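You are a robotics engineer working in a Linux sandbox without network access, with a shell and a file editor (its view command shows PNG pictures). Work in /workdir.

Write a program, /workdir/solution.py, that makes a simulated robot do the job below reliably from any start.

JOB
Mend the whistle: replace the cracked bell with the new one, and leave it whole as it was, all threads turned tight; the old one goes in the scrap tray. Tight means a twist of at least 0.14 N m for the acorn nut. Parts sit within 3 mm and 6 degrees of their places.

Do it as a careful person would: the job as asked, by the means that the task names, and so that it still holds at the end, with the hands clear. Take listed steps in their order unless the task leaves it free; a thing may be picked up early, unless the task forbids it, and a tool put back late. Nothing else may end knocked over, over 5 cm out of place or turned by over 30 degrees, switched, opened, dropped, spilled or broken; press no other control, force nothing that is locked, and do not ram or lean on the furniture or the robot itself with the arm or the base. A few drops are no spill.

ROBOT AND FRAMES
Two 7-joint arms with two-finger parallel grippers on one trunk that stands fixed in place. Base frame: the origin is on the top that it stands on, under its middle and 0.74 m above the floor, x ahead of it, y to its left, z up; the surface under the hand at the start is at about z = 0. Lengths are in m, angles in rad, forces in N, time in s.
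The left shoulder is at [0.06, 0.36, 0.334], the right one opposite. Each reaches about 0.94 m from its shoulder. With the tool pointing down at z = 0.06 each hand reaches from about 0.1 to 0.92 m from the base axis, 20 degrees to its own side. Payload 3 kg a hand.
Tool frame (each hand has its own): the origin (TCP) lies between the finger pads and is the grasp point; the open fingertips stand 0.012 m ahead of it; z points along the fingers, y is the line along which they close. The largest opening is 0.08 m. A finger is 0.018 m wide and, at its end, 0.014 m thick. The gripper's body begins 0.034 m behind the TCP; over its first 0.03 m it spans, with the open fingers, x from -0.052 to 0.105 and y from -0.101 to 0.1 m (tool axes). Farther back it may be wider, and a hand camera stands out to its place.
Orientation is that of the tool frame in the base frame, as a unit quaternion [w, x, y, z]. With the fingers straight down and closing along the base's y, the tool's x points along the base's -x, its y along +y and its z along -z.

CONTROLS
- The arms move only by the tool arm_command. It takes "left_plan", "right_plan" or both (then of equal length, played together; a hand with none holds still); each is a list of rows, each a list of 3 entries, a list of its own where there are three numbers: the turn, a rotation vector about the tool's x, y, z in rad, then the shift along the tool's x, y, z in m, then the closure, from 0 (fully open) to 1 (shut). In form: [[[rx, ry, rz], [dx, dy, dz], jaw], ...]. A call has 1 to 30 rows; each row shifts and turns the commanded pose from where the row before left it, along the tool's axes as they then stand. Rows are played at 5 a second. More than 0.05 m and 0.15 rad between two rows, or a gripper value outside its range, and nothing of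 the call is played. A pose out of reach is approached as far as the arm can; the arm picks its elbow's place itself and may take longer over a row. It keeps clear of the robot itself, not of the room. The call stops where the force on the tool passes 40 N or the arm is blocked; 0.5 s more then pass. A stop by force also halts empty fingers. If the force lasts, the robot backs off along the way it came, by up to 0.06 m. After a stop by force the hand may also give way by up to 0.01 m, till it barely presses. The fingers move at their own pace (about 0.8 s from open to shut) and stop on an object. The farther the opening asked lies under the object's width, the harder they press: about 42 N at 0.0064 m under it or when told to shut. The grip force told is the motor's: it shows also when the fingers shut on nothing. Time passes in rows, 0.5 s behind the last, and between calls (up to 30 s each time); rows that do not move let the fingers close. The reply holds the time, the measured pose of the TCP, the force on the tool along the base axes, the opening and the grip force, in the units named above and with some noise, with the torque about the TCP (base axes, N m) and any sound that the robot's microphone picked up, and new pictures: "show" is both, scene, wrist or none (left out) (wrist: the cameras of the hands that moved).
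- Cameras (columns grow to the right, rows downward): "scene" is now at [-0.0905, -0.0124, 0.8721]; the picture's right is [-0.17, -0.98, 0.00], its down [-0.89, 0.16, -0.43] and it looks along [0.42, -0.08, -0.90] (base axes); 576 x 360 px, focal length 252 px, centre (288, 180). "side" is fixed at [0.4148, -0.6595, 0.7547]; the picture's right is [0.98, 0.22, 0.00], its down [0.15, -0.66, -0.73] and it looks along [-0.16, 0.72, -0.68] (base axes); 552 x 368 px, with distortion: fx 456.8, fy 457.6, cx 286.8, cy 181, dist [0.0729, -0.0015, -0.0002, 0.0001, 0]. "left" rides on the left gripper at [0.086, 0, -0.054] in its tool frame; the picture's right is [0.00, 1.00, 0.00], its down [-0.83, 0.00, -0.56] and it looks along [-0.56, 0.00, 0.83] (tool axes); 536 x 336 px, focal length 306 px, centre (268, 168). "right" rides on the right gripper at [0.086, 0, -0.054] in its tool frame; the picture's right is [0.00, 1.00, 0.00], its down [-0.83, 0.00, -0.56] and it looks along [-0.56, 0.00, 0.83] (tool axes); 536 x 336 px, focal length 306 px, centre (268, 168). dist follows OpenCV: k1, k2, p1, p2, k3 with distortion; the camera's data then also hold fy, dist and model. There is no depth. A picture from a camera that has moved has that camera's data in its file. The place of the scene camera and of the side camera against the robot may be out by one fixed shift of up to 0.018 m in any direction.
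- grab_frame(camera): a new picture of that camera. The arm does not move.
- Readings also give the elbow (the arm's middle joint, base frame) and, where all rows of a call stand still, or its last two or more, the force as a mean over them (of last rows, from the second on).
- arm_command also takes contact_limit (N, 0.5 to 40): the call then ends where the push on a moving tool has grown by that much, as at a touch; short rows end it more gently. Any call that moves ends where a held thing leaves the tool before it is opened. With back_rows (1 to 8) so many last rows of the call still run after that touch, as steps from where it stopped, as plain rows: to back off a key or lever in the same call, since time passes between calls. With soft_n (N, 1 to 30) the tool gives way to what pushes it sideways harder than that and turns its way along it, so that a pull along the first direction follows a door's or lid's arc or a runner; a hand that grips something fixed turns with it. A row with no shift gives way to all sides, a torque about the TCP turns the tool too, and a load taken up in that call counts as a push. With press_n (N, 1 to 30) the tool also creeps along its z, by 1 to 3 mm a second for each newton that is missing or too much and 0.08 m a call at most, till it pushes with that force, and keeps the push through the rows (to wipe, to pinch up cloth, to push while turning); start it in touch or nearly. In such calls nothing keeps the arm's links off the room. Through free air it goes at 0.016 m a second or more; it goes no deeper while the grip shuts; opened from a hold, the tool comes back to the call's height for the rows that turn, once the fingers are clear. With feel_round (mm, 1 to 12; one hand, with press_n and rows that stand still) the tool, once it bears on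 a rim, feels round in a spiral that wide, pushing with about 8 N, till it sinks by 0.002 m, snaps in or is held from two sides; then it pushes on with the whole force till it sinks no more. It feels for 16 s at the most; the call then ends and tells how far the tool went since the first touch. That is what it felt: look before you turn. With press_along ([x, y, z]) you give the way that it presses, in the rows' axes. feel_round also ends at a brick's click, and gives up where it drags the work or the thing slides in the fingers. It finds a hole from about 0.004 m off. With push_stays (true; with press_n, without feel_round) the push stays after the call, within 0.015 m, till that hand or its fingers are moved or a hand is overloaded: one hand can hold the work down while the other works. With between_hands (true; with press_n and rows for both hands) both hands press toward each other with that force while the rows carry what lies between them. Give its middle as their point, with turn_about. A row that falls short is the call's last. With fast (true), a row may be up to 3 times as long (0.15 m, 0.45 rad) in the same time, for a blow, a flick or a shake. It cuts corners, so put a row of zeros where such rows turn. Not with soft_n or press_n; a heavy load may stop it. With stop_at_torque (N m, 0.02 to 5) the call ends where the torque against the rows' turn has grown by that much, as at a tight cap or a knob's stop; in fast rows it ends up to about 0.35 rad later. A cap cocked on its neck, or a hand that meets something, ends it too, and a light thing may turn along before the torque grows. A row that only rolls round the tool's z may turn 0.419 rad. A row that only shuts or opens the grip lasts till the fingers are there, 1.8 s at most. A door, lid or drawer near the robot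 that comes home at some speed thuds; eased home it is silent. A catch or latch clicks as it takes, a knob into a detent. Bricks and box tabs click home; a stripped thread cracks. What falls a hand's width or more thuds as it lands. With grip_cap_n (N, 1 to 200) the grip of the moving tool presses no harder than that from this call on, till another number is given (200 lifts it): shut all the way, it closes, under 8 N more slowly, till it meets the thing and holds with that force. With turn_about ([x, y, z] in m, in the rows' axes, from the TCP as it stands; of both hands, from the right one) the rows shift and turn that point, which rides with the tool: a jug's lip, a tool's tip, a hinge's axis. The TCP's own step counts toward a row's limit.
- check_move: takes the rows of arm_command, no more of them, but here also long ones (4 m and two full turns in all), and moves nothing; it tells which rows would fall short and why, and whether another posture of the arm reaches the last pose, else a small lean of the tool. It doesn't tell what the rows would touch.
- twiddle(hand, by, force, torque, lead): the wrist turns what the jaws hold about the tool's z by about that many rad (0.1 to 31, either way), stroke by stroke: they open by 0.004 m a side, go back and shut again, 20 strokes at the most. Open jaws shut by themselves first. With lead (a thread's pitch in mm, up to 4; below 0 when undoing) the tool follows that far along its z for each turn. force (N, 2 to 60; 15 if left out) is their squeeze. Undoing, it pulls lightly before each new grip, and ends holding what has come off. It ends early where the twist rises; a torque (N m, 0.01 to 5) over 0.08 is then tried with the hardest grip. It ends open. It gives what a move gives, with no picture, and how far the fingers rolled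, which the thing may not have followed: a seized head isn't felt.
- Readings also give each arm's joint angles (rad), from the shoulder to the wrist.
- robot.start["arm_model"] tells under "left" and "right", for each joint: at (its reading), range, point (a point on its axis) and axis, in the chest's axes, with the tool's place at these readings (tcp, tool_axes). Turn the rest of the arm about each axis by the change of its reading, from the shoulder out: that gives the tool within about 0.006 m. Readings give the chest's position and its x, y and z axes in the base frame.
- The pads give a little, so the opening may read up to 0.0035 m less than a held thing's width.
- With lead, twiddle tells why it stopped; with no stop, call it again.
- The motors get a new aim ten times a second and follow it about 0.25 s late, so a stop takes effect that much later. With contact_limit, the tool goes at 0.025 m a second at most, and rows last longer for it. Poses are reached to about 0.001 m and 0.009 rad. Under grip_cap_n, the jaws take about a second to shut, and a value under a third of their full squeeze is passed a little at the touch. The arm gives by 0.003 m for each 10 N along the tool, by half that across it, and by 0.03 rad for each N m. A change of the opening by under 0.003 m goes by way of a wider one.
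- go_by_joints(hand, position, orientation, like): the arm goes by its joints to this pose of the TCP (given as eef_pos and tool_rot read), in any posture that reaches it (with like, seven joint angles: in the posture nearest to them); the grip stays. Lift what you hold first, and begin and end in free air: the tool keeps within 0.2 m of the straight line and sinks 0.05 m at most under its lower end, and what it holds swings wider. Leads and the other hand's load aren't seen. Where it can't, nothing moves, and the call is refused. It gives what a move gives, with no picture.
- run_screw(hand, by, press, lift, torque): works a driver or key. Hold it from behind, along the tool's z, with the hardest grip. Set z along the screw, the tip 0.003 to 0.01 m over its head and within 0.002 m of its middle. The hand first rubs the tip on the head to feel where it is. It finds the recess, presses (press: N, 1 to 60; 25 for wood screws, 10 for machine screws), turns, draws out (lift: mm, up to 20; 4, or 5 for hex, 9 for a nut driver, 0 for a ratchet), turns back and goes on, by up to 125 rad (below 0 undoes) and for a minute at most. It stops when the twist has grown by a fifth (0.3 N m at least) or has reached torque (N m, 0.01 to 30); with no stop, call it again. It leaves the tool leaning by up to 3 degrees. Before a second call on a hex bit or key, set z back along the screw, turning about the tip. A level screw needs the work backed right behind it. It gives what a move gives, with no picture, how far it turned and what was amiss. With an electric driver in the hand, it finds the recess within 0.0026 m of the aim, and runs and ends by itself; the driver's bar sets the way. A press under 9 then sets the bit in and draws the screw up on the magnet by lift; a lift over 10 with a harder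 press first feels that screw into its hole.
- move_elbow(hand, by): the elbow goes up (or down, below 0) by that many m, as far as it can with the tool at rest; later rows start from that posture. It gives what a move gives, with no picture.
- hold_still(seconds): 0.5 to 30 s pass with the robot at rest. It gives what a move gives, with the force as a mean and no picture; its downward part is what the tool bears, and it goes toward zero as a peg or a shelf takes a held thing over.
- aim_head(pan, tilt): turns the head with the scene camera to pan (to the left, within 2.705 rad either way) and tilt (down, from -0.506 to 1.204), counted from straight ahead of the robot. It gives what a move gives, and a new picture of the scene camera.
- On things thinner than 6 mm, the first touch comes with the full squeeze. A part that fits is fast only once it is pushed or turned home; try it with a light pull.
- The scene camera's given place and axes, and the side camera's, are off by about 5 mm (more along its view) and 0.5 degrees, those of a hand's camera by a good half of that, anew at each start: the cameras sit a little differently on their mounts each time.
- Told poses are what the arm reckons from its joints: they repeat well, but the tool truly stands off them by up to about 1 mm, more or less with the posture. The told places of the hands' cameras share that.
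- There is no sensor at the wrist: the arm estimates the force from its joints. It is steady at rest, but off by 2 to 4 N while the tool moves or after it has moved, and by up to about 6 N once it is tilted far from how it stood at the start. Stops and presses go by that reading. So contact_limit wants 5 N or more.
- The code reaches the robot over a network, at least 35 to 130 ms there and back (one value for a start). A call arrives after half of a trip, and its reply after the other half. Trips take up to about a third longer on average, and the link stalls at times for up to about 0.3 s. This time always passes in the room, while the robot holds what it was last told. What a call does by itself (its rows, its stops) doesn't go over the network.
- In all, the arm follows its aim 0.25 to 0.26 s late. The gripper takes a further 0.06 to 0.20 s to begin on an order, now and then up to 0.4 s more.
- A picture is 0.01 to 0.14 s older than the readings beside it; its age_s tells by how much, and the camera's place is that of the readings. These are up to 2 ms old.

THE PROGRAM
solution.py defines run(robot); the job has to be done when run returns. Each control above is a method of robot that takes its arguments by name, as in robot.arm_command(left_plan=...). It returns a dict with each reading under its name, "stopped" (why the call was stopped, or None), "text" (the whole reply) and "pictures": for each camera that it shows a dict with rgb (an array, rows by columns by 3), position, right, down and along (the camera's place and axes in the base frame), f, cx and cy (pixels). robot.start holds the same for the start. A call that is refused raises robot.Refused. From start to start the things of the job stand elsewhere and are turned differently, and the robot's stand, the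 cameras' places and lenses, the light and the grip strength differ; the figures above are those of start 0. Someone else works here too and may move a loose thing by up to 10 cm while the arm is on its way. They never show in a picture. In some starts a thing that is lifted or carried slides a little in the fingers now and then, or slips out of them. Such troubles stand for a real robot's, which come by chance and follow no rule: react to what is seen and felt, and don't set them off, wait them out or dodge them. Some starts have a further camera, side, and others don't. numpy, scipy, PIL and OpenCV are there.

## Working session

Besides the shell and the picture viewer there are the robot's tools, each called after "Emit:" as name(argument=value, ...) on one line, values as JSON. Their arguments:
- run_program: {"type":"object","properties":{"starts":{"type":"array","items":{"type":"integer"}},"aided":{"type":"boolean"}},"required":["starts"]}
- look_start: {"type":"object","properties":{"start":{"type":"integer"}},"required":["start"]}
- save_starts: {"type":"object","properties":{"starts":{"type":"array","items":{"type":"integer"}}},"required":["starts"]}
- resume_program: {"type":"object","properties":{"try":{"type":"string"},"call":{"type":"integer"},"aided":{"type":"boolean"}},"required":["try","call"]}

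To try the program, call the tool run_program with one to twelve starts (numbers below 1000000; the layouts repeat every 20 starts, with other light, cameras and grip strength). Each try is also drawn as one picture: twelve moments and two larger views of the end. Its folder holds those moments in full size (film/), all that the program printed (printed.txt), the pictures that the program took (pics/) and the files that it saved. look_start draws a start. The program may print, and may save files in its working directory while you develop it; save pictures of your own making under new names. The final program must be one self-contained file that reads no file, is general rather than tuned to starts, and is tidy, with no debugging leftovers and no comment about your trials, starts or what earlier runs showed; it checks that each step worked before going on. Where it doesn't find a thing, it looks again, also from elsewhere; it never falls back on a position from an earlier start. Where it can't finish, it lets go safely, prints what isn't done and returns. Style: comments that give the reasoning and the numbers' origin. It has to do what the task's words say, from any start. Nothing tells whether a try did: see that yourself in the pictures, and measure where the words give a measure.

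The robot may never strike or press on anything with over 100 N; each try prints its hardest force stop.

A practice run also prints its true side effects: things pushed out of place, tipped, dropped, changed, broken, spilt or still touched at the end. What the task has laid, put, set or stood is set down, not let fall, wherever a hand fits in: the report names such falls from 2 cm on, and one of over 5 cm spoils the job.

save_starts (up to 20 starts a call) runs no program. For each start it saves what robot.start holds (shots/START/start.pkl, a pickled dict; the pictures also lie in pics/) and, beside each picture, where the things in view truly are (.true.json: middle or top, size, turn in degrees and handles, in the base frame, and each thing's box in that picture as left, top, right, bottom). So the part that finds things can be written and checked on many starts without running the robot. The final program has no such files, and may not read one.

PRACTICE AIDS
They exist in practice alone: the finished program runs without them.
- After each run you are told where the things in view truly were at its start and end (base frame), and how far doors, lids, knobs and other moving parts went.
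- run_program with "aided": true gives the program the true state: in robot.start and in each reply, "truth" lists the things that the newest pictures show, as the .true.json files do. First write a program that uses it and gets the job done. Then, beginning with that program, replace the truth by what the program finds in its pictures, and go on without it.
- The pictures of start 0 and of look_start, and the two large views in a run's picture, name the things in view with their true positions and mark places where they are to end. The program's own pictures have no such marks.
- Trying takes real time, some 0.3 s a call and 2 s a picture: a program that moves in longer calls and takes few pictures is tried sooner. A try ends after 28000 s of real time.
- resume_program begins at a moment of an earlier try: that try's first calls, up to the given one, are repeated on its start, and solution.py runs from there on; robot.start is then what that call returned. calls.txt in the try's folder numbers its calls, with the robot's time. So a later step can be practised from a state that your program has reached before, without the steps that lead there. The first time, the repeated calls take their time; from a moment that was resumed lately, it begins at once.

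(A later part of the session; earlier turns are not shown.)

```bash
cd /workdir && cat src/b_hand.py; ls runs/076_start219; ls runs/076_start219/pics | wc -l
```

```text
# ---------------------------------------------------------------------- arms

TRAVEL = 0.245     # TCP height at which a carried bell passes 2 cm over the whistle
TOUCH = 7          # N; the force reading strays by up to 4 N while the arm moves
HOLD = 22          # N; ample for parts of under 200 g, and light enough to let go cleanly
HARDEST = 200      # N; lifts the cap on the grip
WRIST = 0.21       # how far the wrist's joints lie behind the TCP
FINGERTIP = 0.012  # how far the fingers end ahead of it
GAP = 0.014        # by which the fingers open wider than a part: several times the error of seeing it


class Trouble(Exception):
    """A step has not worked; it may be tried again."""


class NoWay(Trouble):
    """No pose of the hand for a step is both clear and within reach."""


def travel_height(*rots):
    """The TCP height for crossing the board: a leaning hand hangs lower by up to its half width."""
    return TRAVEL + 0.11 * max(np.sin(tilt(rot @ DOWN)) for rot in rots)


class Hand:
    """One arm. Rows count from the commanded pose, so that is kept here as `aim`."""

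    def __init__(self, robot, name):
        self.robot, self.name = robot, name
        self.side = 1 if name == 'left' else -1
        self.shoulder = np.array([0.06, 0.36 * self.side, 0.334])
        self.middle = -0.8 * self.side  # the yaw that comes naturally when it reaches across to the board
        # A place ahead of its own base and well over the leaflet, from which all ways are open.
        self.gate = np.array([0.43, 0.42 * self.side, 0.40])
        self.reading = robot.start
        self.aim = self.pose
        self.closure = 0.0
        self.parked = False
        self.camera = None  # the camera's told place in the tool's axes
        self.mount = None   # the correction to it, once that has been measured
        self.load = None    # the part in the fingers
        self.hold = None    # its pose in the tool's axes

    @property
    def pose(self):
        quaternion = np.roll(self.reading[self.name + '_tool_rot'], -1)
        return Pose(np.array(self.reading[self.name + '_eef_pos']), Rotation.from_quat(quaternion).as_matrix())

    @property
    def yaw(self):
        return yaw_of(self.aim.rot)

    @property
    def opening(self):
        return self.reading[self.name + '_grip_width']

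    @property
    def load_pose(self):
        pos, rot = self.pose
        return Pose(pos + rot @ self.hold.pos, rot @ self.hold.rot)

    @load_pose.setter
    def load_pose(self, pose):
        pos, rot = self.pose
        self.hold = Pose(rot.T @ (pose.pos - pos), rot.T @ pose.rot)

    @property
    def holds_straight(self):
        """Whether the held part stands in line with the fingers, as it must to go on the stem."""
        return tilt(DOWN @ self.hold.rot) < 0.25

    def within_range(self, yaw, place):
        """The yaw, give or take whole turns, that is nearest to the middle of the wrist's range there."""
        x, y, _ = place - self.shoulder
        middle = np.arctan2(y, x) - np.pi / 4 * self.side
        return middle + (yaw - middle + np.pi) % (2 * np.pi) - np.pi

    def effort(self, yaw, place):
        """The cost of a yaw, for choosing among poses."""
        return 0.2 * abs(self.within_range(yaw, place) - self.middle / 2)

    def rows(self, poses):
        return [[rotvec(a.rot.T @ b.rot).tolist(), (a.rot.T @ (b.pos - a.pos)).tolist(), self.closure]
                for a, b in zip([self.aim, *poses], poses)]

    def reaches(self, poses):
        try:
            return self.robot.check_move(**{self.name + '_plan': self.rows(poses)})['text'].startswith('every')
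        except self.robot.Refused:
            return False

    def follow(self, poses, **options):
        """Play one row for each pose. Returns why the arm stopped early, or None."""
        for k in range(0, len(poses), 30):
            piece = poses[k:k + 30]
            self.reading = self.robot.arm_command(**{self.name + '_plan': self.rows(piece)}, **options)
            stopped = self.reading['stopped']
            self.aim = self.pose if stopped else piece[-1]
            if self.load and self.opening < 0.015:  # no part is under 18 mm across, the stem is 14 at most
                part, self.load = self.load, None
                part.lose(self.pose.pos)
                raise Trouble(f'the {part.name} slipped out of the fingers')
            if stopped:
                return stopped
        return None

    def move(self, pos, rot=None, step=0.03, **options):
        """Go in a straight line. Returns why the arm stopped early, or None."""
        start, goal = self.aim, Pose(pos, self.aim.rot if rot is None else rot)
        swing = rotvec(start.rot.T @ goal.rot)
        n = int(max(np.linalg.norm(goal.pos - start.pos) / step, np.linalg.norm(swing) / 0.14)) + 1
        return self.follow([Pose(start.pos + (goal.pos - start.pos) * k / n, start.rot @ turn(swing * k / n))
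                            for k in range(1, n + 1)], **options)

    def go(self, pos, rot=None, within=0.003, **options):
        """Move and make sure of arriving: the arm can fall short without a stop."""
        rot = self.aim.rot if rot is None else rot
        for _ in range(3):
            stopped = self.move(pos, rot, **options)
            miss, twist = np.linalg.norm(self.pose.pos - pos), between(self.pose.rot, rot)
            if not stopped and miss < within and twist < max(0.008, 10 * within):
                return
            self.aim = self.pose  # so the next move adds just what is missing
            if stopped and 'contact_limit' not in options:
                break
        if miss > 0.003 or twist > 0.05:
            raise Trouble(f'the {self.name} hand stopped {miss * 1000:.0f} mm short of its aim')
        self.aim = Pose(pos, rot)

    def settle(self, pos, rot=None):
        self.go(pos, rot, within=0.0004)

    def way(self, goal):
        """The poses on the way to another: up clear of everything, across, and straight down."""
        pos, rot = self.aim
        if apart(pos, goal.pos) < 0.02 and between(rot, goal.rot) < 0.2:
            return [goal]
        height = travel_height(rot, goal.rot)
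        poses = [Pose(np.r_[pos[:2], height], rot)] if pos[2] < height - 0.002 else []
        start, over = [self.aim, *poses][-1], Pose(np.r_[goal.pos[:2], max(height, goal.pos[2])], goal.rot)
        # A wide swing goes by stages, since the short way round may pass the wrist's stop.
        yaws = [self.within_range(yaw_of(pose.rot), pose.pos) for pose in (start, over)]
        count = int(abs(yaws[1] - yaws[0]) / 2) + 2
        stages = zip(np.linspace(start.pos, over.pos, count), map(facing, np.linspace(*yaws, count)))
        poses += [Pose(*stage) for stage in stages][1:-1] + [over]
        return poses + [goal] * bool(goal.pos[2] < height)

    def travel(self, pos, rot):
        for pose in self.way(Pose(pos, rot)):
            if pose.pos[2] < TRAVEL - 0.04:
                self.go(*pose, contact_limit=TOUCH + 3)
            else:
                self.go(*pose)

    def take_posture(self, pose, first_joint, third_joint):
        """Go by the joints, to a posture with the elbow up. The two arms read alike when mirrored."""
        with suppress(self.robot.Refused):
            quaternion = np.roll(Rotation.from_matrix(pose.rot).as_quat(), 1)
            self.reading = self.robot.go_by_joints(
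                hand=self.name, position=pose.pos.tolist(), orientation=quaternion.tolist(),
                like=[first_joint, 0, third_joint, 1.85, 0, 1.25, 0])
        self.aim = self.pose

    def go_to_gate(self):
        with suppress(self.robot.Refused):  # the elbow drifts to the side over many rows
            self.reading = self.robot.move_elbow(hand=self.name, by=0.3)
        self.aim = self.pose
        try:
            self.travel(self.gate, DOWN)
        except Trouble:
            # Rows cannot turn back a wrist that has flipped over. A move by the joints
            # can, but it swings wide, so it is made high up and well off the wall.
            x, y, z = self.pose.pos - WRIST * (self.pose.rot[:, 2] + UP)
            self.take_posture(Pose(np.array([np.clip(x, 0.28, 0.33), y, max(z, 0.4)]), DOWN), 0.8, 0)
            self.travel(self.gate, DOWN)

    def park(self):
        """Stretch out to the side, so that the elbow too is out of the other arm's way."""
        self.go_to_gate()
        self.go(np.array([0.30, 0.88 * self.side, 0.40]), facing(self.side), step=0.04)
        # With the upper arm upright, the first and third joints turn against each other
        # while the hand stays put. That brings the shoulder's narrow side round to the board.
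        self.take_posture(self.aim, 0.8, -1.95)
        self.parked = True

    def unpark(self):
        self.parked = False
        self.take_posture(self.aim, -1.15, 0)
        self.go_to_gate()

    def open(self, width=0.08):
        self.load = None
        self.closure = float(max(0, 1 - width / 0.08))
        self.follow([self.aim])

    def shut(self, force):
        self.closure = 1.0
        self.follow([self.aim], grip_cap_n=force)

    def look(self):
        """A picture after a row of rest, since pictures are older than their readings."""
        self.follow([self.aim], show='wrist')
        picture, (pos, rot) = self.reading['pictures'][self.name], self.pose
        # The camera is fast on the hand, but its told place wanders in the tool's axes
        # by a mm or two as the hand turns. So it is taken once, and carried along.
        if self.camera is None:
            self.camera = (picture['position'] - pos) @ rot
        picture['position'] = pos + rot @ self.camera
        return View(picture, self.pose, self.opening, np.zeros(6) if self.mount is None else self.mount)

    def screw(self, axis, angle, sink=0.0, step=0.3, **options):
        """Turn clockwise about an upright axis while going down by `sink`."""
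        if tilt(self.aim.rot @ DOWN) > 1e-6 or apart(self.aim.pos, axis) > 1e-6:
            step = min(step, 0.14)  # only a pure roll may take longer rows
        n = int(abs(angle) / step) + 1
        pos, rot = self.aim
        turns = [(turn(-UP * angle * k / n), sink * k / n) for k in range(1, n + 1)]
        return self.follow([Pose(axis + by @ (pos - axis) - UP * down, by @ rot) for by, down in turns], **options)


@lru_cache(maxsize=None)
def hand_points(width):
    """Points on the hand in the tool's axes, and on the space that its fingers sweep to close on that width."""
    outer = (width + GAP) / 2
    finger = np.vstack([block((-0.009, 0, -0.012), (0.009, outer + 0.016, FINGERTIP), 0.004),
                        block((-0.011, outer, -0.034), (0.011, outer + 0.028, -0.012), 0.006)])
    # Within the stated bounds the hand is slim. These sizes, with 2 mm to spare, are from
    # touching the table with it at many leans and from pictures of it.
    palm = block((-0.019, -0.103, -0.150), (0.019, 0.103, -0.033), 0.008)
    back = block((-0.054, -0.019, -0.085), (-0.019, 0.019, -0.044), 0.008)
    camera = block((-0.014, -0.014, -0.026), (0.014, 0.014, 0.0), 0.008) @ turn([0, 0.594, 0]) + [0.086, 0, -0.055]
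    rod = block((0.019, -0.008, -0.100), (0.080, 0.008, -0.070), 0.008)
    wrist = [ring(0.047 if z < 0.15 else 0.08, -z, 36) for z in np.arange(0.098, 0.3, 0.013)]
    return np.vstack([finger, finger * [1, -1, 1], palm, back, camera, rod, *wrist])
calls.txt
dbg.txt
film
film.png
log.pkl
pics
printed.txt
solution.py
672
```

```bash
cd /workdir && cat runs/076_start219/printed.txt | head -40; cat dev/vw.py; cut -c1-220 runs/076_start219/dbg.txt | sed -n 1,160p
```

```text
Trouble: the acorn nut slipped out of the fingers.
Trouble: the right hand stopped 172 mm short of its aim.
Trouble: the acorn nut is not where it was.
Trouble: the acorn nut was not found.
Trouble: the right hand stopped 161 mm short of its aim.
Trouble: the acorn nut is not where it was.
Trouble: the acorn nut is not where it was.
Trouble: the acorn nut was not found.
Trouble: the acorn nut was not found.
Trouble: the acorn nut was not found.
Trouble: the acorn nut was not found.
Trouble: the acorn nut was not found.
Trouble: the acorn nut was not found.
Trouble: the acorn nut was not found.
Trouble: the acorn nut was not found.
Not done: the cracked bell is not in the scrap tray; the new bell is not fitted; the lock collar is not fitted; the acorn nut is not fitted; the acorn nut is not tightened.
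import sys;sys.path[:0]=['/workdir/dev','/workdir']
import glob,pickle,cv2,numpy as np
from final import *
np.set_printoptions(precision=2,suppress=True,linewidth=200)
def load(d): return pickle.load(open(sorted(glob.glob(f'/workdir/runs/*{d}/log.pkl'))[-1],'rb'))
def view(e,m=None): return View(e['pic'],Pose(e['pos'],e['rot']),e['width'],e['mount'] if m is None else m)
def draw(e,things=(),box=None,sc=3):
    v=view(e);x0,y0,x1,y1=box or (0,0,536,336)
    im=cv2.resize(e['pic']['rgb'][y0:y1,x0:x1,::-1].copy(),None,fx=sc,fy=sc,interpolation=cv2.INTER_CUBIC if sc>1 else cv2.INTER_AREA)
    for k,(m,p) in enumerate(things):
        for q in v.project(v.outline(m,p,[t for j,t in enumerate(things) if j!=k])[0]): cv2.circle(im,tuple(np.round(((q-[x0,y0]+0.5)*sc-0.5)*16).astype(int)),12,(255,0,255) if k==0 else (255,255,0),-1,cv2.LINE_AA,4)
    return im
def sheet(ims,cols=4,out='/tmp/a.png'):
    h=max(i.shape[0] for i in ims);w=max(i.shape[1] for i in ims);ims=[np.pad(i,((0,h-i.shape[0]+2),(0,w-i.shape[1]+2),(0,0))) for i in ims]
    while len(ims)%cols: ims.append(ims[0]*0)
    cv2.imwrite(out,np.vstack([np.hstack(ims[i:i+cols]) for i in range(0,len(ims),cols)]))
def truth(e): return {t['name']:t for t in e['truth'] if 'centre' in t}
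if __name__=='__main__':
    L=load(sys.argv[1]);sc=float(sys.argv[2]);ims=[]
    for k in sys.argv[3:]:
        im=draw(L[int(k)],sc=sc);cv2.putText(im,'#%s %s'%(k,L[int(k)]['tag']),(3,12),0,.45,(0,255,255),1);ims.append(im)
    sheet(ims,min(len(ims),max(1,int(1700/536/sc))))
def mkjob(e,hand=None):
    import final
    class R:
        start={h+k:v for h in('left','right') for k,v in(('_tool_rot',[0,0,1,0]),('_eef_pos',[.5,0,.3]),('_grip_width',.021))}
    j=Job(R());s=e['state'];j.hand=j.hands[(hand or e['hand'])=='left']
    for k in('whistle','board','tray','leaflet'): setattr(j,k,s[k] and Pose(*s[k]))
    j.lever=s['lever'];N={p.name:p for p in j.parts};j.stack=[N[n] for n in s['stack']]
    for n,p in s['parts'].items(): N[n].pose=p and Pose(*p)
    return j
0 survey right
6    posture left [-0.5  0.1 -0.7  1.8  0.   1.3 -0.2] [ 0.7 -0.1 -1.8  1.8 -0.1  1.3 -0.1] None
11    fit #0 find_whistle whistle body q 0.71 [357.1  71.8  84.2] err [-2.9  2.8 -0.8] tilt 0/0
11 calibrate right
15    fit #1 see_whistle whistle body q 0.69 [358.5  71.4  84.2] err [-1.5  2.4 -0.8] tilt 0/0
31    fit #4 calibrate whistle body q 0.83 [359.8  69.   84.2] err [-0.2 -0.  -0.8] tilt 0/0
35    fit #5 see_frame whistle board q 0.90 [349.5  70.8   9. ] err [-0.5  0.8  4. ] tilt 0/0
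35    fit #5 see_frame scrap tray q 0.96 [349.8 -78.2  37. ] err [-0.2  1.8 14. ] tilt 0/0
41    fit #6 see_frame leaflet q 0.51 [574.8  -8.  133. ] err [ 1.8 -3.   0. ] tilt 0/0
41 find new bell right
44    fit #7 sightings new bell q 0.83 [272.  171.5  36. ] err [-1.  -0.5 -0. ] tilt 0/0
44    fit #7 sightings new bell q 0.36 [279.1 164.   36. ] err [ 6.1 -8.  -0. ] tilt 180/0
44    fit #7 sightings new bell q 0.64 [315.8 -49.5  36.1] err [  42.8 -221.5    0.1] tilt 84/0
44    fit #7 sightings new bell q 0.50 [394.2 -48.3  35.6] err [ 121.2 -220.3   -0.4] tilt 86/0
44    fit #7 sightings new bell q 0.36 [ 315.4 -112.5   33. ] err [  42.4 -284.5   -3. ] tilt 92/0
44    fit #7 sightings new bell q 0.64 [472.3 226.   25.5] err [199.3  54.  -10.5] tilt 80/0
44    fit #7 sightings new bell q 0.77 [271.8 171.8  36. ] err [-1.2 -0.2 -0. ] tilt 180/0
44    fit #7 sightings new bell q 0.69 [527.1 248.2  24.6] err [254.1  76.2 -11.4] tilt 82/0
44    fit #7 sightings new bell q 0.34 [ 377.9 -110.9   35.8] err [ 104.9 -282.9   -0.2] tilt 89/0
44    fit #7 sightings new bell q 0.37 [373.  -93.2  33.9] err [ 100.  -265.2   -2.1] tilt 90/0
44 inspect new bell right
60   plan inspect cost 1.2 [272.  171.5 130. ] yaw -6 lean 0  0
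70   plan inspect cost 1.2 [272.  171.5 130. ] yaw 97 lean 0  0
80    crown 1 ['0.83 19/58', '-0.90 64/59']
80    crown 1 ['0.83 15/67', '-0.90 41/37']
80    fit #9 inspect new bell q 0.90 [272.9 172.   36. ] err [-0.1  0.  -0. ] tilt 0/0
80   -> 0.88
80 put_away acorn nut right
80 pick_from_stem acorn nut right
80 check_stem acorn nut right
89    fit #10 see_whistle whistle body q 0.84 [359.8  69.   84.2] err [-0.2 -0.  -0.8] tilt 0/0
89    fit #10 see_on_stem acorn nut q 0.94 [359.8  70.  167.2] err [-0.2  0.   0.2] tilt 0/0
95 unscrew right
95 wind_back right
98    fit #11 see_whistle whistle body q 0.79 [360.   68.9  84.2] err [-0.  -0.1 -0.8] tilt 0/0
101   rise -0.17 rel 0.0 body 0.0 [ 0.2 -0.1]
101 take acorn nut right
103    fit #12 see_resting_load acorn nut q 0.78 [359.7  70.4 167.1] err [-0.3  0.4  0.1] tilt 0/0
103   hold [ 0.2  0.2 13.3] 0.0212 25.7
107 wind_back right
112    fit #13 see_whistle whistle body q 0.80 [359.8  68.7  84.2] err [-0.2 -0.3 -0.8] tilt 0/0
114   rise 0.55 rel 164.0 body 0.0 [ 0.  -0.3]
114 take acorn nut right
116    fit #14 see_resting_load acorn nut q 0.80 [360.1  70.1 167.8] err [0.1 0.1 0.8] tilt 0/0
116   hold [ 0.2  0.2 12.8] 0.0209 25.6
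120 wind_back right
126    fit #15 see_whistle whistle body q 0.79 [360.   69.2  84.2] err [ 0.   0.2 -0.8] tilt 0/0
128   rise 1.17 rel -24.0 body 0.0 [0.4 0.2]
128 take acorn nut right
130    fit #16 see_resting_load acorn nut q 0.87 [360.1  70.1 168.5] err [0.1 0.1 0.5] tilt 0/0
130   hold [-0.3  0.  12.6] 0.0209 26.2
134 wind_back right
139    fit #17 see_whistle whistle body q 0.79 [360.1  69.3  84.2] err [ 0.1  0.3 -0.8] tilt 0/0
141   rise 1.76 rel 147.0 body 0.0 [0.4 0.4]
141 take acorn nut right
143    fit #18 see_resting_load acorn nut q 0.84 [360.1  70.  169.1] err [ 0.1 -0.   0.1] tilt 0/0
143   hold [-0.2  0.1 13.3] 0.0212 26.0
147 wind_back right
152    fit #19 see_whistle whistle body q 0.80 [359.8  68.9  84.2] err [-0.2 -0.1 -0.8] tilt 0/0
155   rise 2.41 rel -40.0 body 0.0 [ 0.2 -0.1]
155 take acorn nut right
156    fit #20 see_resting_load acorn nut q 0.82 [360.1  70.  169.7] err [0.1 0.  0.7] tilt 0/0
156   hold [-0.1  0.  14. ] 0.0212 26.1
161 wind_back right
166    fit #21 see_whistle whistle body q 0.79 [360.   69.1  84.2] err [ 0.   0.1 -0.8] tilt 0/0
168   rise 2.98 rel 132.0 body 0.0 [0.3 0.1]
168 take acorn nut right
170    fit #22 see_resting_load acorn nut q 0.83 [360.   70.  170.3] err [0.  0.  0.3] tilt 0/0
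170   hold [ 0.2  0.1 13. ] 0.0212 25.9
174 wind_back right
179    fit #23 see_whistle whistle body q 0.79 [359.4  69.2  84.2] err [-0.6  0.2 -0.8] tilt 0/0
180   rise 3.56 rel -57.0 body 0.0 [-0.3  0.3]
180 take acorn nut right
182    fit #24 see_resting_load acorn nut q 0.81 [359.5  70.1 170.9] err [-0.5  0.1  0.9] tilt 0/0
182   hold [ 0.1  0.1 13.1] 0.0209 26.6
187 wind_back right
192    fit #25 see_whistle whistle body q 0.80 [359.8  69.1  84.2] err [-0.2  0.1 -0.8] tilt 0/0
195   rise 4.26 rel 115.0 body 0.0 [0.1 0.1]
195 take acorn nut right
196    fit #26 see_resting_load acorn nut q 0.76 [359.8  69.8 171.6] err [-0.2 -0.2  0.6] tilt 0/0
196   hold [ 0.6  0.1 13.3] 0.0209 26.0
201 wind_back right
206    fit #27 see_whistle whistle body q 0.81 [359.7  68.7  84.2] err [ 0.7 -0.3 -0.8] tilt 0/0
208   rise 4.64 rel -74.0 body 1.0 [-0.  -0.4]
208 take acorn nut right
210    fit #28 see_resting_load acorn nut q 0.76 [359.4  69.8 171.9] err [-0.6 -0.2 -0.1] tilt 0/0
210   hold [ 0.6  0.2 13.1] 0.0212 26.0
214 wind_back right
220    fit #29 see_whistle whistle body q 0.79 [359.5  68.5  84.2] err [ 0.5 -0.5 -0.8] tilt 0/0
222   rise 5.34 rel 99.0 body 1.0 [-0.2 -0.5]
222 take acorn nut right
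224    fit #30 see_resting_load acorn nut q 0.77 [359.4  69.6 172.6] err [-0.6 -0.4  0.6] tilt 0/0
224   hold [ 0.3  0.2 13.1] 0.0212 26.6
228 wind_back right
233    fit #31 see_whistle whistle body q 0.79 [359.6  68.8  84.2] err [-0.4 -0.2 -0.8] tilt 0/0
235   rise 5.79 rel -89.0 body 1.0 [-0.1 -0.1]
235 take acorn nut right
236    fit #32 see_resting_load acorn nut q 0.73 [359.7  69.4 173.1] err [-0.3 -0.6  0.1] tilt 0/0
236   hold [-0.1  0.  13.2] 0.0212 26.1
241 wind_back right
247    fit #33 see_whistle whistle body q 0.80 [359.7  68.7  84.2] err [-0.3 -0.3 -0.8] tilt 0/0
250   rise 6.40 rel 83.0 body 1.0 [ 0.  -0.3]
250 take acorn nut right
252    fit #34 see_resting_load acorn nut q 0.75 [359.9  69.4 173.7] err [-0.1 -0.6  0.7] tilt 0/0
252   hold [ 0.2  0.1 12.8] 0.0212 26.1
252 comes_free right
255   -> False [0.1, 0.1, -1.4]
256 comes_free right
258   -> False [-0.4, -0.6, -1.1]
259 comes_free right
261   -> False [-0.5, 1.1, -3.7]
262 comes_free right
265   -> False [-3.0, 2.0, -0.4]
266 comes_free right
270   -> False [-2.6, 0.9, -1.6]
271 comes_free right
274   -> False [-2.6, 0.9, -2.7]
275 wind_back right
280    fit #35 see_whistle whistle body q 0.80 [360.   68.7  84.2] err [-0.   0.7 -0.8] tilt 0/0
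283   rise 6.95 rel -105.0 body 0.0 [ 0.3 -0.3]
283 take acorn nut right
285    fit #36 see_resting_load acorn nut q 0.74 [360.3  69.3 174.3] err [0.3 0.3 0.3] tilt 0/0
285   hold [-0.9  0.1 12.4] 0.0209 25.6
285 comes_free right
288   -> False [-1.7, -1.7, -1.2]
289 comes_free right
293   -> False [-1.6, -3.0, -1.3]
294 comes_free right
300   -> True [0.7, -0.5, -2.6]
301 set_down right
301   plan set_down cost 0.3 [378.1 190.5  22. ] yaw 23 lean 0 0.00 0
305    stop [378.2 190.9 244.5] stopped in row 5 (right hand): the held thing left the tool; ['heard: thud'] F [-0.7, 0.0, -2.0]
305   ! go travel right [378.2 190.9 244.5] to [378.1 190.5 245.2] [0.674, 0.377, 0.414, 1.826, -0.185, 0.974, 0.763] t: 305.1
305   ! set_down the acorn nut slipped out of the fingers
305   ! put_away the acorn nut slipped out of the fingers
305 recover right
311 find acorn nut right
314    fit #37 sightings acorn nut q 0.69 [368.1 132.6  24. ] err [ 0.1  9.6 -2. ] tilt 0/58
314    fit #37 sightings acorn nut q 0.70 [272.  168.7  72.5] err [-96.   45.7  46.5] tilt 102/58
314    fit #37 sightings acorn nut q 0.48 [349.5  35.7  37.5] err [-18.5 -87.3  11.5] tilt 0/58
314    fit #37 sightings acorn nut q 0.64 [356.5  27.3  31.2] err [-11.5 -95.7   5.2] tilt 104/58
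314    fit #37 sightings acorn nut q 0.51 [ 404.5 -125.7   22. ] err [  36.5 -248.7   -4. ] tilt 104/58
314    fit #37 sightings acorn nut q 0.42 [ 262.3 -152.2   24. ] err [-105.7 -275.2   -2. ] tilt 0/58
314    fit #37 sightings acorn nut q 0.44 [436.6 293.1  24. ] err [ 68.6 170.1  -2. ] tilt 0/58
314    fit #37 sightings acorn nut q 0.42 [ 438.7 -150.8   24. ] err [  70.7 -273.8   -2. ] tilt 0/58
314    fit #37 sightings acorn nut q 0.62 [374.5  36.   37.5] err [  6.5 -87.   11.5] tilt 0/58
314    fit #37 sightings acorn nut q 0.43 [259.7 292.   24. ] err [-108.3  169.    -2. ] tilt 0/58
314 inspect acorn nut right
326   plan inspect cost 1.2 [368.1 132.6 245. ] yaw -6 lean 0  0
330   plan inspect cost 0.7 [368.1 132.6 130. ] yaw 97 lean 0  0
339    fit #39 inspect acorn nut q 0.00 [360.  124.5  24. ] err [-8.   1.5 -2. ] tilt 0/58
339   -> 0.00
339 inspect acorn nut right
340   plan inspect cost 1.1 [272.  168.7 130. ] yaw -6 lean 0  0
351   plan inspect cost 1.1 [272.  168.7 130. ] yaw 97 lean 0  0
362    fit #41 inspect acorn nut q 0.32 [267.7 170.3  70. ] err [-100.3   47.3   44. ] tilt 106/58
362   -> 0.36
362 inspect acorn nut right
365   plan inspect cost 1.1 [356.5  27.3 172.4] yaw -6 lean 0  0
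374   plan inspect cost 0.9 [356.5  27.3 170. ] yaw 97 lean 0  0
```

View /workdir/runs/076_start219/film.png

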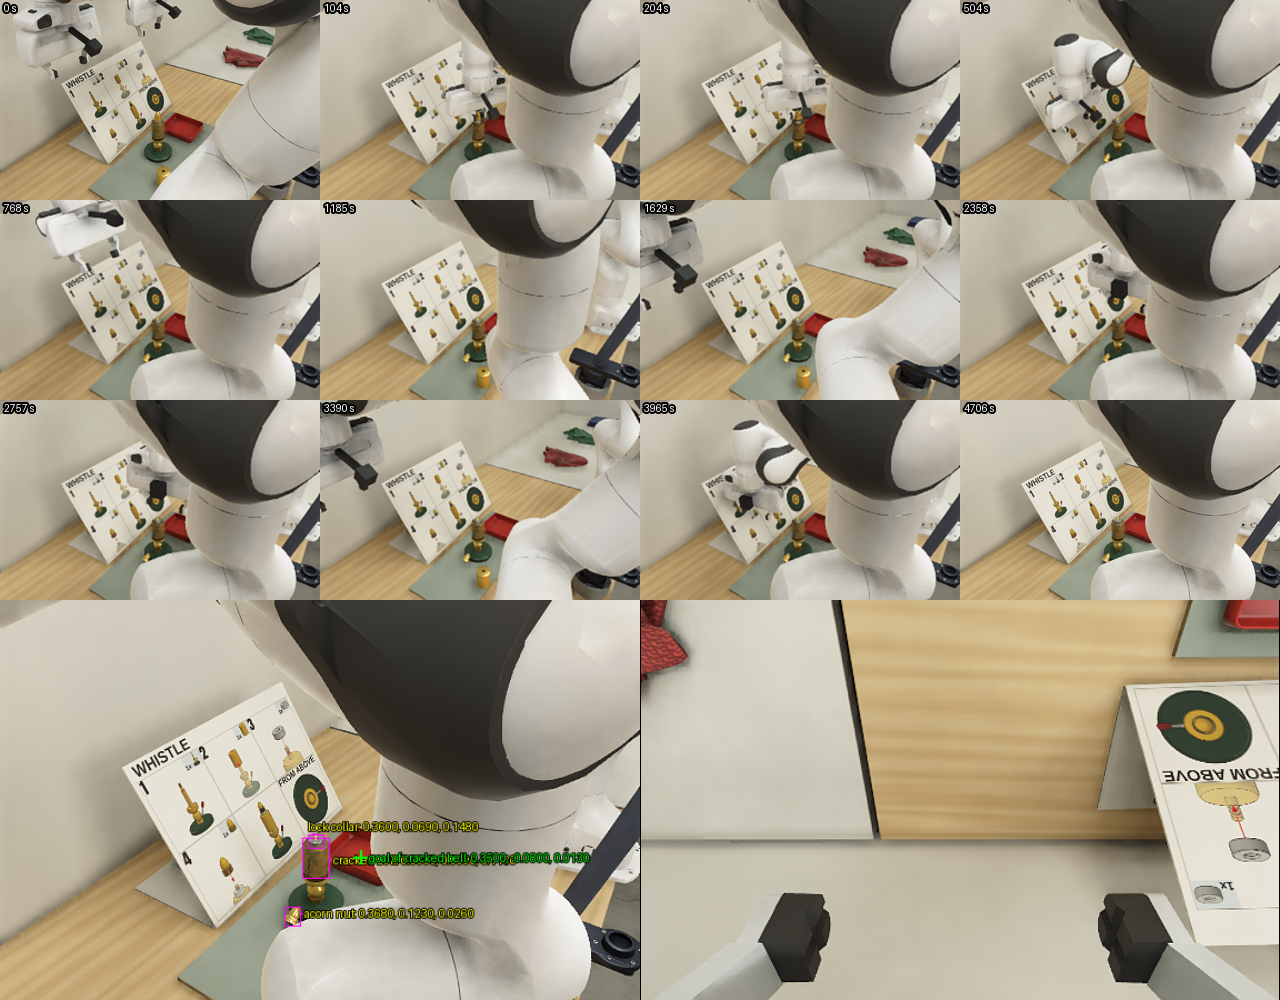

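```bash
cd /workdir && python3 dev/vw.py 076_start219 1.5 37 38 39; cat src/a_vision.py
```

```text
"""Mend the whistle: swap its cracked bell for the new one.

The whistle is a stack on an upright stem: bell, lock collar, acorn nut. The
nut is unscrewed and laid aside with the collar, the cracked bell is stood in
the scrap tray, and the stack is built again with the new bell.

Everything is found in the pictures of the hand cameras, by fitting the things'
outlines to the edges in them. Sizes are those of the things themselves, as
measured in close pictures from several sides. Lengths are in m and angles in
rad, but the profiles are in mm.
"""
from collections import namedtuple
from contextlib import suppress
from functools import lru_cache
from operator import itemgetter

import cv2
import numpy as np
from scipy.spatial.transform import Rotation

EYE = np.eye(3)
UP = EYE[2]
DOWN = np.diag([-1.0, 1.0, -1.0])  # the tool's axes with the fingers straight down

Pose = namedtuple('Pose', 'pos rot')
# A pose that the hand might take round something of that width, what it is meant for,
# and further poses that must be open to the hand as well.
Option = namedtuple('Option', 'cost tool width purpose later', defaults=[None, ()])
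first, second = itemgetter(0), itemgetter(1)


# ------------------------------------------------------------------ geometry

def turn(vector):
    return Rotation.from_rotvec(vector).as_matrix()


def rotvec(rot):
    return Rotation.from_matrix(rot).as_rotvec()


def unit(vectors):
    return vectors / np.linalg.norm(vectors, axis=-1, keepdims=True)


def facing(yaw, lean=0.0):
    """The tool pointing down, turned about the vertical and leant toward its camera."""
    return turn(UP * yaw) @ turn([0, lean, 0]) @ DOWN


def yaw_of(rot):
    """How far the tool is turned about the vertical, by the line along which its fingers close."""
    return np.arctan2(-rot[0, 1], rot[1, 1])


def tilt(rot):
    """The angle between a frame's z and the vertical."""
    return np.arccos(np.clip(rot[2, 2], -1, 1))


def between(a, b):
    """The angle between two frames."""
    return np.linalg.norm(rotvec(a.T @ b))


def righting(axis, lean=0.0):
    """The least turn that makes an axis point up, or lean by so much."""
    about = unit(np.cross(axis, UP) + [0, 1e-9, 0])
    return turn(about * (np.arccos(np.clip(axis[2], -1, 1)) - lean))


def attitudes(leans, step):
    """Frames whose z leans by each of these angles, in directions about `step` apart."""
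    return [turn(UP * heading) @ turn([0, lean, 0]) for lean in leans
            for heading in np.linspace(0, 2 * np.pi, 1 + int(2 * np.pi * np.sin(lean) / step), endpoint=False)]


def apart(a, b):
    """The distance of two points as seen from above."""
    return np.linalg.norm((a - b)[..., :2], axis=-1)


def span(half, step):
    """Values from -half to half, zero among them."""
    return np.arange(-round(half / step), round(half / step) + 1) * step


def grid(*axes):
    return np.stack(np.meshgrid(*axes, indexing='ij'), -1).reshape(-1, len(axes))


def level_shifts(half, step):
    return grid(span(half, step), span(half, step), [0.0])


def ring(radius, height, count):
    angles = np.linspace(0, 2 * np.pi, count, endpoint=False)
    return np.c_[radius * np.cos(angles), radius * np.sin(angles), np.full(count, height)]


def block(low, high, gap):
    """Points on the faces of a box."""
    points = grid(*(np.linspace(a, b, int((b - a) / gap) + 2) for a, b in zip(low, high)))
    return points[np.any((points == low) | (points == high), axis=1)]


def placed(points, pose):
    return pose.pos + points @ pose.rot.T


# -------------------------------------------------------------------- shapes

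class Turned:
    """A lathe-turned solid, given by the corners (radius, height) of its profile.

    A corner marked 'edge' shows as a line even inside the silhouette. One marked
    'blank' only hides things: the real shape is not round there, or never seen.
    """
    CELL = 0.0002  # the grain of the section that sight lines are tested against

    def __init__(self, *profile):
        self.corners = np.array([corner[:2] for corner in profile], float) / 1000
        self.marks = [corner[2] if len(corner) > 2 else None for corner in profile]
        self.radius, self.height = self.corners.max(0)
        cells = np.round(self.corners / self.CELL).astype(np.int32) + [0, 2]
        section = np.zeros(cells.max(0)[::-1] + 3, np.uint8)
        cv2.fillPoly(section, [cells], 1)
        # Shrunk by a cell, so that no surface hides itself.
        self.section = cv2.erode(section, np.ones((3, 3), np.uint8)) > 0
        self.surface = np.vstack([ring(r, z, 1 + int(2 * np.pi * r / 0.001))
                                  for a, b in zip(self.corners, self.corners[1:])
                                  for r, z in np.linspace(a, b, 2 + int(np.linalg.norm(b - a) / 0.001))])

    def reach(self, way):
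        """How far it extends from its foot in a direction, given in its own axes."""
        return np.max(self.corners @ [np.hypot(way[0], way[1]), way[2]])

    def outline(self, eye, gap):
        """Points about `gap` apart on the edges seen from `eye`, and their tangents."""
        radii, heights = self.corners.T
        sides = np.diff(self.corners, axis=0)
        bearing = np.arctan2(eye[1], eye[0])
        # Side k faces the eye where swing[k] * cos(angle - bearing) > level[k].
        swing = sides[:, 1] * np.hypot(eye[0], eye[1])
        level = sides[:, 1] * radii[:-1] - sides[:, 0] * (heights[:-1] - eye[2])
        points, tangents = [], []
        for k in range(1, len(radii) - 1):
            if self.marks[k] == 'blank':
                continue
            a = np.linspace(0, 2 * np.pi, max(16, int(2 * np.pi * radii[k] / gap)), endpoint=False)
            below, above = (swing[j] * np.cos(a - bearing) > level[j] for j in (k - 1, k))
            a = a[below | above if self.marks[k] == 'edge' else below ^ above]
            points.append(np.c_[radii[k] * np.cos(a), radii[k] * np.sin(a), np.full(len(a), heights[k])])
            tangents.append(np.c_[-np.sin(a), np.cos(a), 0 * a])
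            if abs(level[k]) < abs(swing[k]) and self.marks[k + 1] != 'blank':
                n = max(1, int(np.linalg.norm(sides[k]) / gap))
                r, z = (self.corners[k] + np.outer((np.arange(n) + 0.5) / n, sides[k])).T
                for a in bearing + np.arccos(level[k] / swing[k]) * np.array([-1, 1]):
                    points.append(np.c_[r * np.cos(a), r * np.sin(a), z])
                    tangents.append(np.tile(unit(sides[k][[0, 0, 1]] * [np.cos(a), np.sin(a), 1]), (n, 1)))
        return np.vstack(points), np.vstack(tangents)

    def hides(self, points, eye):
        """Which of the points lie behind this solid."""
        way = unit(eye - points)
        size = np.hypot(self.radius, self.height / 2)
        nearest = np.sum((UP * self.height / 2 - points) * way, 1)
        start = np.maximum(nearest - size, 0.0003)
        steps = start[:, None] + np.outer(np.maximum(nearest + size - start, 0), np.linspace(0, 1, 48) ** 1.5)
        x, y, z = np.moveaxis(points[:, None] + steps[..., None] * way[:, None], -1, 0) / self.CELL
        rows = np.clip(np.round(z) + 2, 0, self.section.shape[0] - 1).astype(int)
        columns = np.minimum(np.round(np.hypot(x, y)), self.section.shape[1] - 1).astype(int)
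        return self.section[rows, columns].any(1)


class Frame:
    """A rectangle as seen from above. It may slope up along its x, or be sunk inside a rim."""
    height = 0.0
    RIM = 0.006  # the width of a rim

    def __init__(self, half_x, half_y, corner=0.0, slope=0.0, depth=0.0):
        self.half, self.corner, self.slope, self.depth = np.array([half_x, half_y]), corner, slope, depth
        self.plane = np.array([[1, 0, slope], [0, 1, 0]])
        flat = grid(span(half_x, 0.001), span(half_y, 0.001))
        self.surface = flat @ self.plane - np.outer(self.covers(flat, self.RIM), UP * depth)

    def covers(self, points, margin=0.0):
        return np.all(np.abs(points[:, :2]) < self.half - margin, axis=1)

    def outline(self, eye, gap):
        """Points on the four sides without the rounded corners, and their tangents."""
        points, tangents = [], []
        for along, across in ((0, 1), (1, 0)):
            steps = span(self.half[along] - self.corner, 3 * gap)
            for side in (-1, 1):
                points.append(np.outer(steps, self.plane[along]) + side * self.half[across] * self.plane[across])
                tangents.append(np.tile(unit(self.plane[along]), (len(steps), 1)))
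        return np.vstack(points), np.vstack(tangents)

    def hides(self, points, eye):
        """Which of the points lie behind the rectangle, or in it and behind its rim."""
        over, eye_over = (p[..., 2] - self.slope * p[..., 0] for p in (points, eye))
        cuts = points + (eye - points) * (over / (over - eye_over))[:, None]
        sunk = self.covers(points) & (self.depth > 0)
        return (over * np.sign(eye_over) < -0.001) & np.where(sunk, ~self.covers(cuts, self.RIM), self.covers(cuts))

    def beyond(self, pose, point):
        """How far a point lies outside the rectangle (below 0: inside)."""
        return np.max(np.abs((point - pose.pos) @ pose.rot)[..., :2] - self.half, axis=-1)


BODY = Turned((0, 0), (47.7, 0), (47.7, 11.5), (44.5, 13.5), (13, 13.5, 'blank'), (13, 52, 'blank'),
              (21, 66, 'blank'), (21, 70), (6.8, 70, 'edge'), (6.8, 128, 'edge'), (4, 128),
              (4, 150.4, 'edge'), (0, 150.4))
BELL = Turned((19.8, 50, 'blank'), (19.8, 0, 'edge'), (20.9, 0, 'edge'), (20.9, 50), (19.8, 53, 'edge'),
              (4.1, 54, 'edge'), (4.1, 50, 'blank'), (19.8, 50, 'blank'))
COLLAR = Turned((5.2, 0), (12, 0, 'edge'), (12, 8, 'edge'), (11.4, 9), (5.2, 9, 'edge'), (5.2, 0))
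NUT = Turned((0, 0), (10.9, 0), (10.9, 9.3), (8.5, 10.5), (9.2, 15), (8.4, 20), (5.9, 25),
             (3.1, 28.5), (1, 30), (0, 30))
CROWN = np.vstack([ring(radius, BELL.height, 120) for radius in np.arange(0, 0.02, 0.001)])  # a bell's flat top
LEVER = ring(0.043, 0.065, 72)  # where the knob of the whistle's lever may be
BOARD_TOP, TRAY_FLOOR, TRAY_RIM, LEAFLET_MIDDLE = 0.009, 0.013, 0.037, 0.133  # heights over the table
WALL = 0.37  # how far there is room behind the board's middle; the wall is a cm farther
BOARD = Frame(0.100, 0.240)
TRAY = Frame(0.065, 0.055, corner=0.012, depth=TRAY_RIM - TRAY_FLOOR)
LEAFLET = Frame(0.096, 0.210, slope=LEAFLET_MIDDLE / 0.096)


class Terrain:
    """The height of things over the table, as a map seen from above."""
    CELL = 0.002
    CORNER, SIZE = np.array([-0.3, -0.9]), np.array([600, 900])

    def __init__(self, points):
        self.maps = {0: np.zeros(self.SIZE, np.float32)}
        np.maximum.at(self.maps[0], self.cells(points), points[:, 2])

    def cells(self, points):
        cells = np.clip((points[..., :2] - self.CORNER) / self.CELL, 0, self.SIZE - 1).astype(int)
        return cells[..., 0], cells[..., 1]

    def height(self, points, margin=0):
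        """The greatest height within a margin round each point."""
        if margin not in self.maps:
            width = 2 * round(margin / self.CELL) + 1
            self.maps[margin] = cv2.dilate(self.maps[0], cv2.getStructuringElement(cv2.MORPH_ELLIPSE, (width, width)))
        return self.maps[margin][self.cells(points)]

    def under(self, points):
        """The points, brought down on what lies under them."""
        return points * [1, 1, 0] + UP * self.height(points)[..., None]


# -------------------------------------------------------------------- vision
# A model is a list of (shape, height of its foot on the model's axis).

class View:
    """A hand camera's picture, with that hand's fingers in it."""
    # Pad and finger as boxes in the tool's axes, y counted from the pad's face.
    FINGER = np.array([[[-0.011, 0.0005, -0.013], [0.011, 0.019, 0.014]],
                       [[-0.013, 0.005, -0.060], [0.013, 0.034, -0.004]]])

    def __init__(self, picture, tool, opening, mount):
        self.tool, self.opening = tool, opening
        axes = np.array([picture[key] for key in ('right', 'down', 'along')], float).T
        self.told = Pose(np.array(picture['position'], float), Rotation.from_matrix(axes).as_matrix())
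        self.remount(mount)
        focal = np.array([picture['f'], picture.get('fy') or picture['f']], float)
        self.focal, self.centre = focal, np.array([picture['cx'], picture['cy']]) - 0.5
        rgb = np.ascontiguousarray(picture['rgb'])
        if picture.get('dist') is not None:
            lens = np.array([[focal[0], 0, self.centre[0]], [0, focal[1], self.centre[1]], [0, 0, 1]])
            rgb = cv2.undistort(rgb, lens, np.array(picture['dist'], float))
        # Colour counts for more than brightness, since shadows make edges too.
        lab = cv2.cvtColor(rgb.astype(np.float32) / 255, cv2.COLOR_RGB2Lab) * np.float32([1, 1.5, 1.5])
        self.lab = cv2.GaussianBlur(lab, (0, 0), 0.7)
        # The edge direction at each pixel as a doubled angle: of size 1 on a clear edge,
        # and near 0 where the slope is under 1.5 a pixel, the grain of the picture.
        dx, dy = (cv2.Sobel(self.lab, cv2.CV_32F, k, 1 - k) / 8 for k in (1, 0))
        xx, yy, xy = (cv2.GaussianBlur(np.sum(a * b, 2), (0, 0), 1.0) for a, b in ((dx, dx), (dy, dy), (dx, dy)))
        self.direction = (xx - yy + 2j * xy) / (xx + yy + 1.5 ** 2)

    def remount(self, mount):
        """Correct the camera's told pose by a shift and a turn in its own axes."""
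        self.mount = mount
        self.eye = self.told.pos + self.told.rot @ mount[:3]
        self.axes = self.told.rot @ turn(mount[3:])

    def project(self, points):
        seen = (points - self.eye) @ self.axes
        return seen[..., :2] / np.maximum(seen[..., 2:], 1e-3) * self.focal + self.centre

    def inside(self, pixels):
        return np.all((pixels > 2) & (pixels < np.array(self.lab.shape[1::-1]) - 3), axis=-1)

    def behind_fingers(self, points):
        start = (self.eye - self.tool.pos) @ self.tool.rot
        way = (points - self.eye) @ self.tool.rot + 1e-12
        hidden = np.zeros(len(points), bool)
        for mirror in np.array([[1, 1, 1], [1, -1, 1]]):
            for box in self.FINGER + [0, self.opening / 2, 0]:
                cuts = (box[:, None] - start * mirror) / (way * mirror)
                hidden |= cuts.min(0).max(1) < np.minimum(cuts.max(0).min(1), 1)
        return hidden

    def unhidden(self, points, things):
        """Which points no thing (model, pose) stands in front of."""
        clear = np.ones(len(points), bool)
        for model, (pos, rot) in things:
            for shape, foot in model:
                base = pos + rot[:, 2] * foot
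                clear[clear] = ~shape.hides((points[clear] - base) @ rot, (self.eye - base) @ rot)
        return clear

    def shows(self, points, others):
        return self.inside(self.project(points)) & ~self.behind_fingers(points) & self.unhidden(points, others)

    def colours(self, points):
        """Lightness (0 to 100) and redness (0 on grey, 50 and more on red) at the points' pixels."""
        pixels = np.float32(self.project(points))[None]
        lightness, redness, _ = cv2.remap(self.lab, pixels, None, cv2.INTER_LINEAR)[0].T
        return lightness, redness / 1.5

    def crown_evidence(self, pose, others):
        """Above 0 if a bell's top is at the end where the pose has it, below 0 if at the other.

        Both ends have the same outline, but only the top shows a dark hole amid bright brass.
        """
        evidence = 0
        for height, sign in ((BELL.height, 1), (0, -1)):
            hole, brass = (placed(ring(radius, height, 12), pose) for radius in (0.001, 0.009))
            if sign * unit(self.eye - hole[0]) @ pose.rot[:, 2] > 0.25 and self.shows(brass, others).all():
                dark, bright = self.colours(hole)[0].min(), np.quantile(self.colours(brass)[0], 0.2)
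                evidence += sign * (1 if dark < 0.6 * bright else -1)
        return evidence

    def outline(self, model, pose, others=()):
        """The model's visible edge points, their normals in the picture, and their share of all."""
        eye = (self.eye - pose.pos) @ pose.rot
        points, tangents = [], []
        for shape, foot in model:
            gap = 2.5 * np.linalg.norm(eye - UP * (foot + shape.height / 2)) / self.focal[0]  # 2.5 px
            found = shape.outline(eye - UP * foot, gap)
            points.append(pose.pos + (found[0] + UP * foot) @ pose.rot.T)
            tangents.append(found[1] @ pose.rot.T)
        points, tangents = np.vstack(points), np.vstack(tangents)
        front = self.unhidden(points, [(model, pose)])
        points, tangents = points[front], tangents[front]
        seen = self.shows(points, others)
        points, tangents = points[seen], tangents[seen]
        along = unit(self.project(points + 1e-4 * tangents) - self.project(points) + 1e-12)
        return points, along[:, ::-1] * [1, -1], len(points) / max(len(seen), 1)

    def scan(self, model, pose, shifts, others=()):
        """How well the picture's edges run along the outline at each shift: 1 at best, 0 by chance."""
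        points, normals, share = self.outline(model, pose, others)
        if len(points) < 12:
            return np.zeros(len(shifts))
        few = slice(None, None, len(points) // 120 + 1)
        pixels = self.project(points[few] + shifts[:, None])
        inside = self.inside(pixels)
        columns, rows = np.moveaxis(np.round(pixels * inside[..., None]).astype(int), -1, 0)
        # Less its mean, the pattern gives nothing for a straight line, however well that matches one side.
        pattern = (normals[few] @ [1, -1j]) ** 2
        pattern = (pattern - pattern.mean()) / (pattern.std() + 0.01)
        agreement = (self.direction[rows, columns] * pattern).real
        return np.mean(agreement * inside, 1) * min(1, share / 0.6)  # a scrap of outline fits anywhere

    def edges(self, pixels, normals, reach):
        """The offset along each normal to the likeliest edge within reach, and its weight (0 to 1)."""
        steps = np.arange(-reach - 1, reach + 1.1, 0.5)
        across = pixels[:, None] + steps[:, None] * normals[:, None]
        along = normals[:, None, ::-1] * [1, -1]
        line = np.mean([cv2.remap(self.lab, np.float32(across + k * along), None, cv2.INTER_LINEAR,
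                                  borderMode=cv2.BORDER_REPLICATE) for k in (-1, 0, 1)], axis=0)
        slope = np.linalg.norm(line[:, 2:] - line[:, :-2], axis=2)
        before, here, after, steps = slope[:, :-2], slope[:, 1:-1], slope[:, 2:], steps[2:-2]
        merit = ((here >= before) & (here > after)) * np.sqrt(here) * np.exp(-0.5 * (steps / reach) ** 2)
        best = np.arange(len(pixels)), merit.argmax(1)
        vertex = 0.25 * (before - after)[best] / np.minimum((before + after - 2 * here)[best], -1e-6)
        strength = here[best] * (merit[best] > 0)
        return np.clip(steps[best[1]] + vertex, -reach, reach), strength ** 2 / (strength ** 2 + 2.5 ** 2)


# How far a fit may shift a thing along its own x, y, z and turn it about them; 0 holds that fixed.
STANDING = (0.005, 0.005, 0, 0, 0, 0)
STANDING_TURNED = (0.005, 0.005, 0, 0, 0, 0.1)
LEANING = (0.005, 0.005, 0, 0.002, 0.002, 0)
RISING = (0, 0.0005, 0.003, 0, 0, 0)
FREE = (0.003, 0.003, 0.003, 0.1, 0.1, 0)
FIXED = (0, 0, 0, 0, 0, 0)
MOUNT = (0.003, 0.003, 0.003, 0.006, 0.006, 0.006)  # the stated error of a hand camera's mount


def fit(views, model, pose, slack, others=(), mount_slack=FIXED, reaches=(4, 3, 2, 2, 2)):
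    """Pull the outline onto the pictures' edges by robust least squares.

    Returns the pose, and the share of the outline that then lies within a pixel of an edge.
    With mount_slack the views' common mount is fitted too.
    """
    slack = np.r_[slack, mount_slack]
    free = np.flatnonzero(slack)
    change, mount = np.zeros(12), views[0].mount

    def apply(view, change):
        view.remount(mount + change[6:])
        return Pose(pose.pos + pose.rot @ change[:3], pose.rot @ turn(change[3:6]))

    for reach in reaches:
        slopes, found, shares = [], [], []
        for view in views:
            now = apply(view, change)
            points, normals, share = view.outline(model, now, others)
            if len(points) < 8:
                return pose, 0.0
            pixels, own = view.project(points), (points - now.pos) @ now.rot
            columns = []
            for k in free:
                pos, rot = apply(view, change + 1e-5 * np.eye(12)[k])
                columns.append(np.sum((view.project(pos + own @ rot.T) - pixels) * normals, 1) / 1e-5)
            slopes.append(np.transpose(columns))
            found.append(view.edges(pixels, normals, reach))
            shares.append(share)
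        slopes, (offsets, weights) = np.vstack(slopes), np.hstack(found)
        step, prior = np.zeros(len(free)), 1 / slack[free] ** 2
        for scale in np.geomspace(reach, max(0.5, reach / 5), 5):
            # Neighbouring points err alike, so four of them count as one.
            w = weights / (1 + ((offsets - slopes @ step) / scale) ** 2) ** 2 / 4
            step = np.linalg.solve(slopes.T * w @ slopes + np.diag(prior),
                                   slopes.T @ (w * offsets) - prior * change[free])
        change[free] += step
    quality = np.mean(weights * (np.abs(offsets - slopes @ step) < 1)) * min(1, np.mean(shares) / 0.4)
    return [apply(view, change) for view in views][0], float(quality)


def best_scan(view, model, poses, shifts, others=()):
    """The best of the poses, each tried at every shift: (score, pose)."""
    tried = []
    for pose in poses:
        scores = view.scan(model, pose, shifts, others)
        tried.append((scores.max(), Pose(pose.pos + shifts[scores.argmax()], pose.rot)))
    return max(tried, key=first)


def locate(view, model, poses, shifts, slack, others=()):
    """Scan, then fit: (pose, quality)."""
    return fit([view], model, best_scan(view, model, poses, shifts, others)[1], slack, others)
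```

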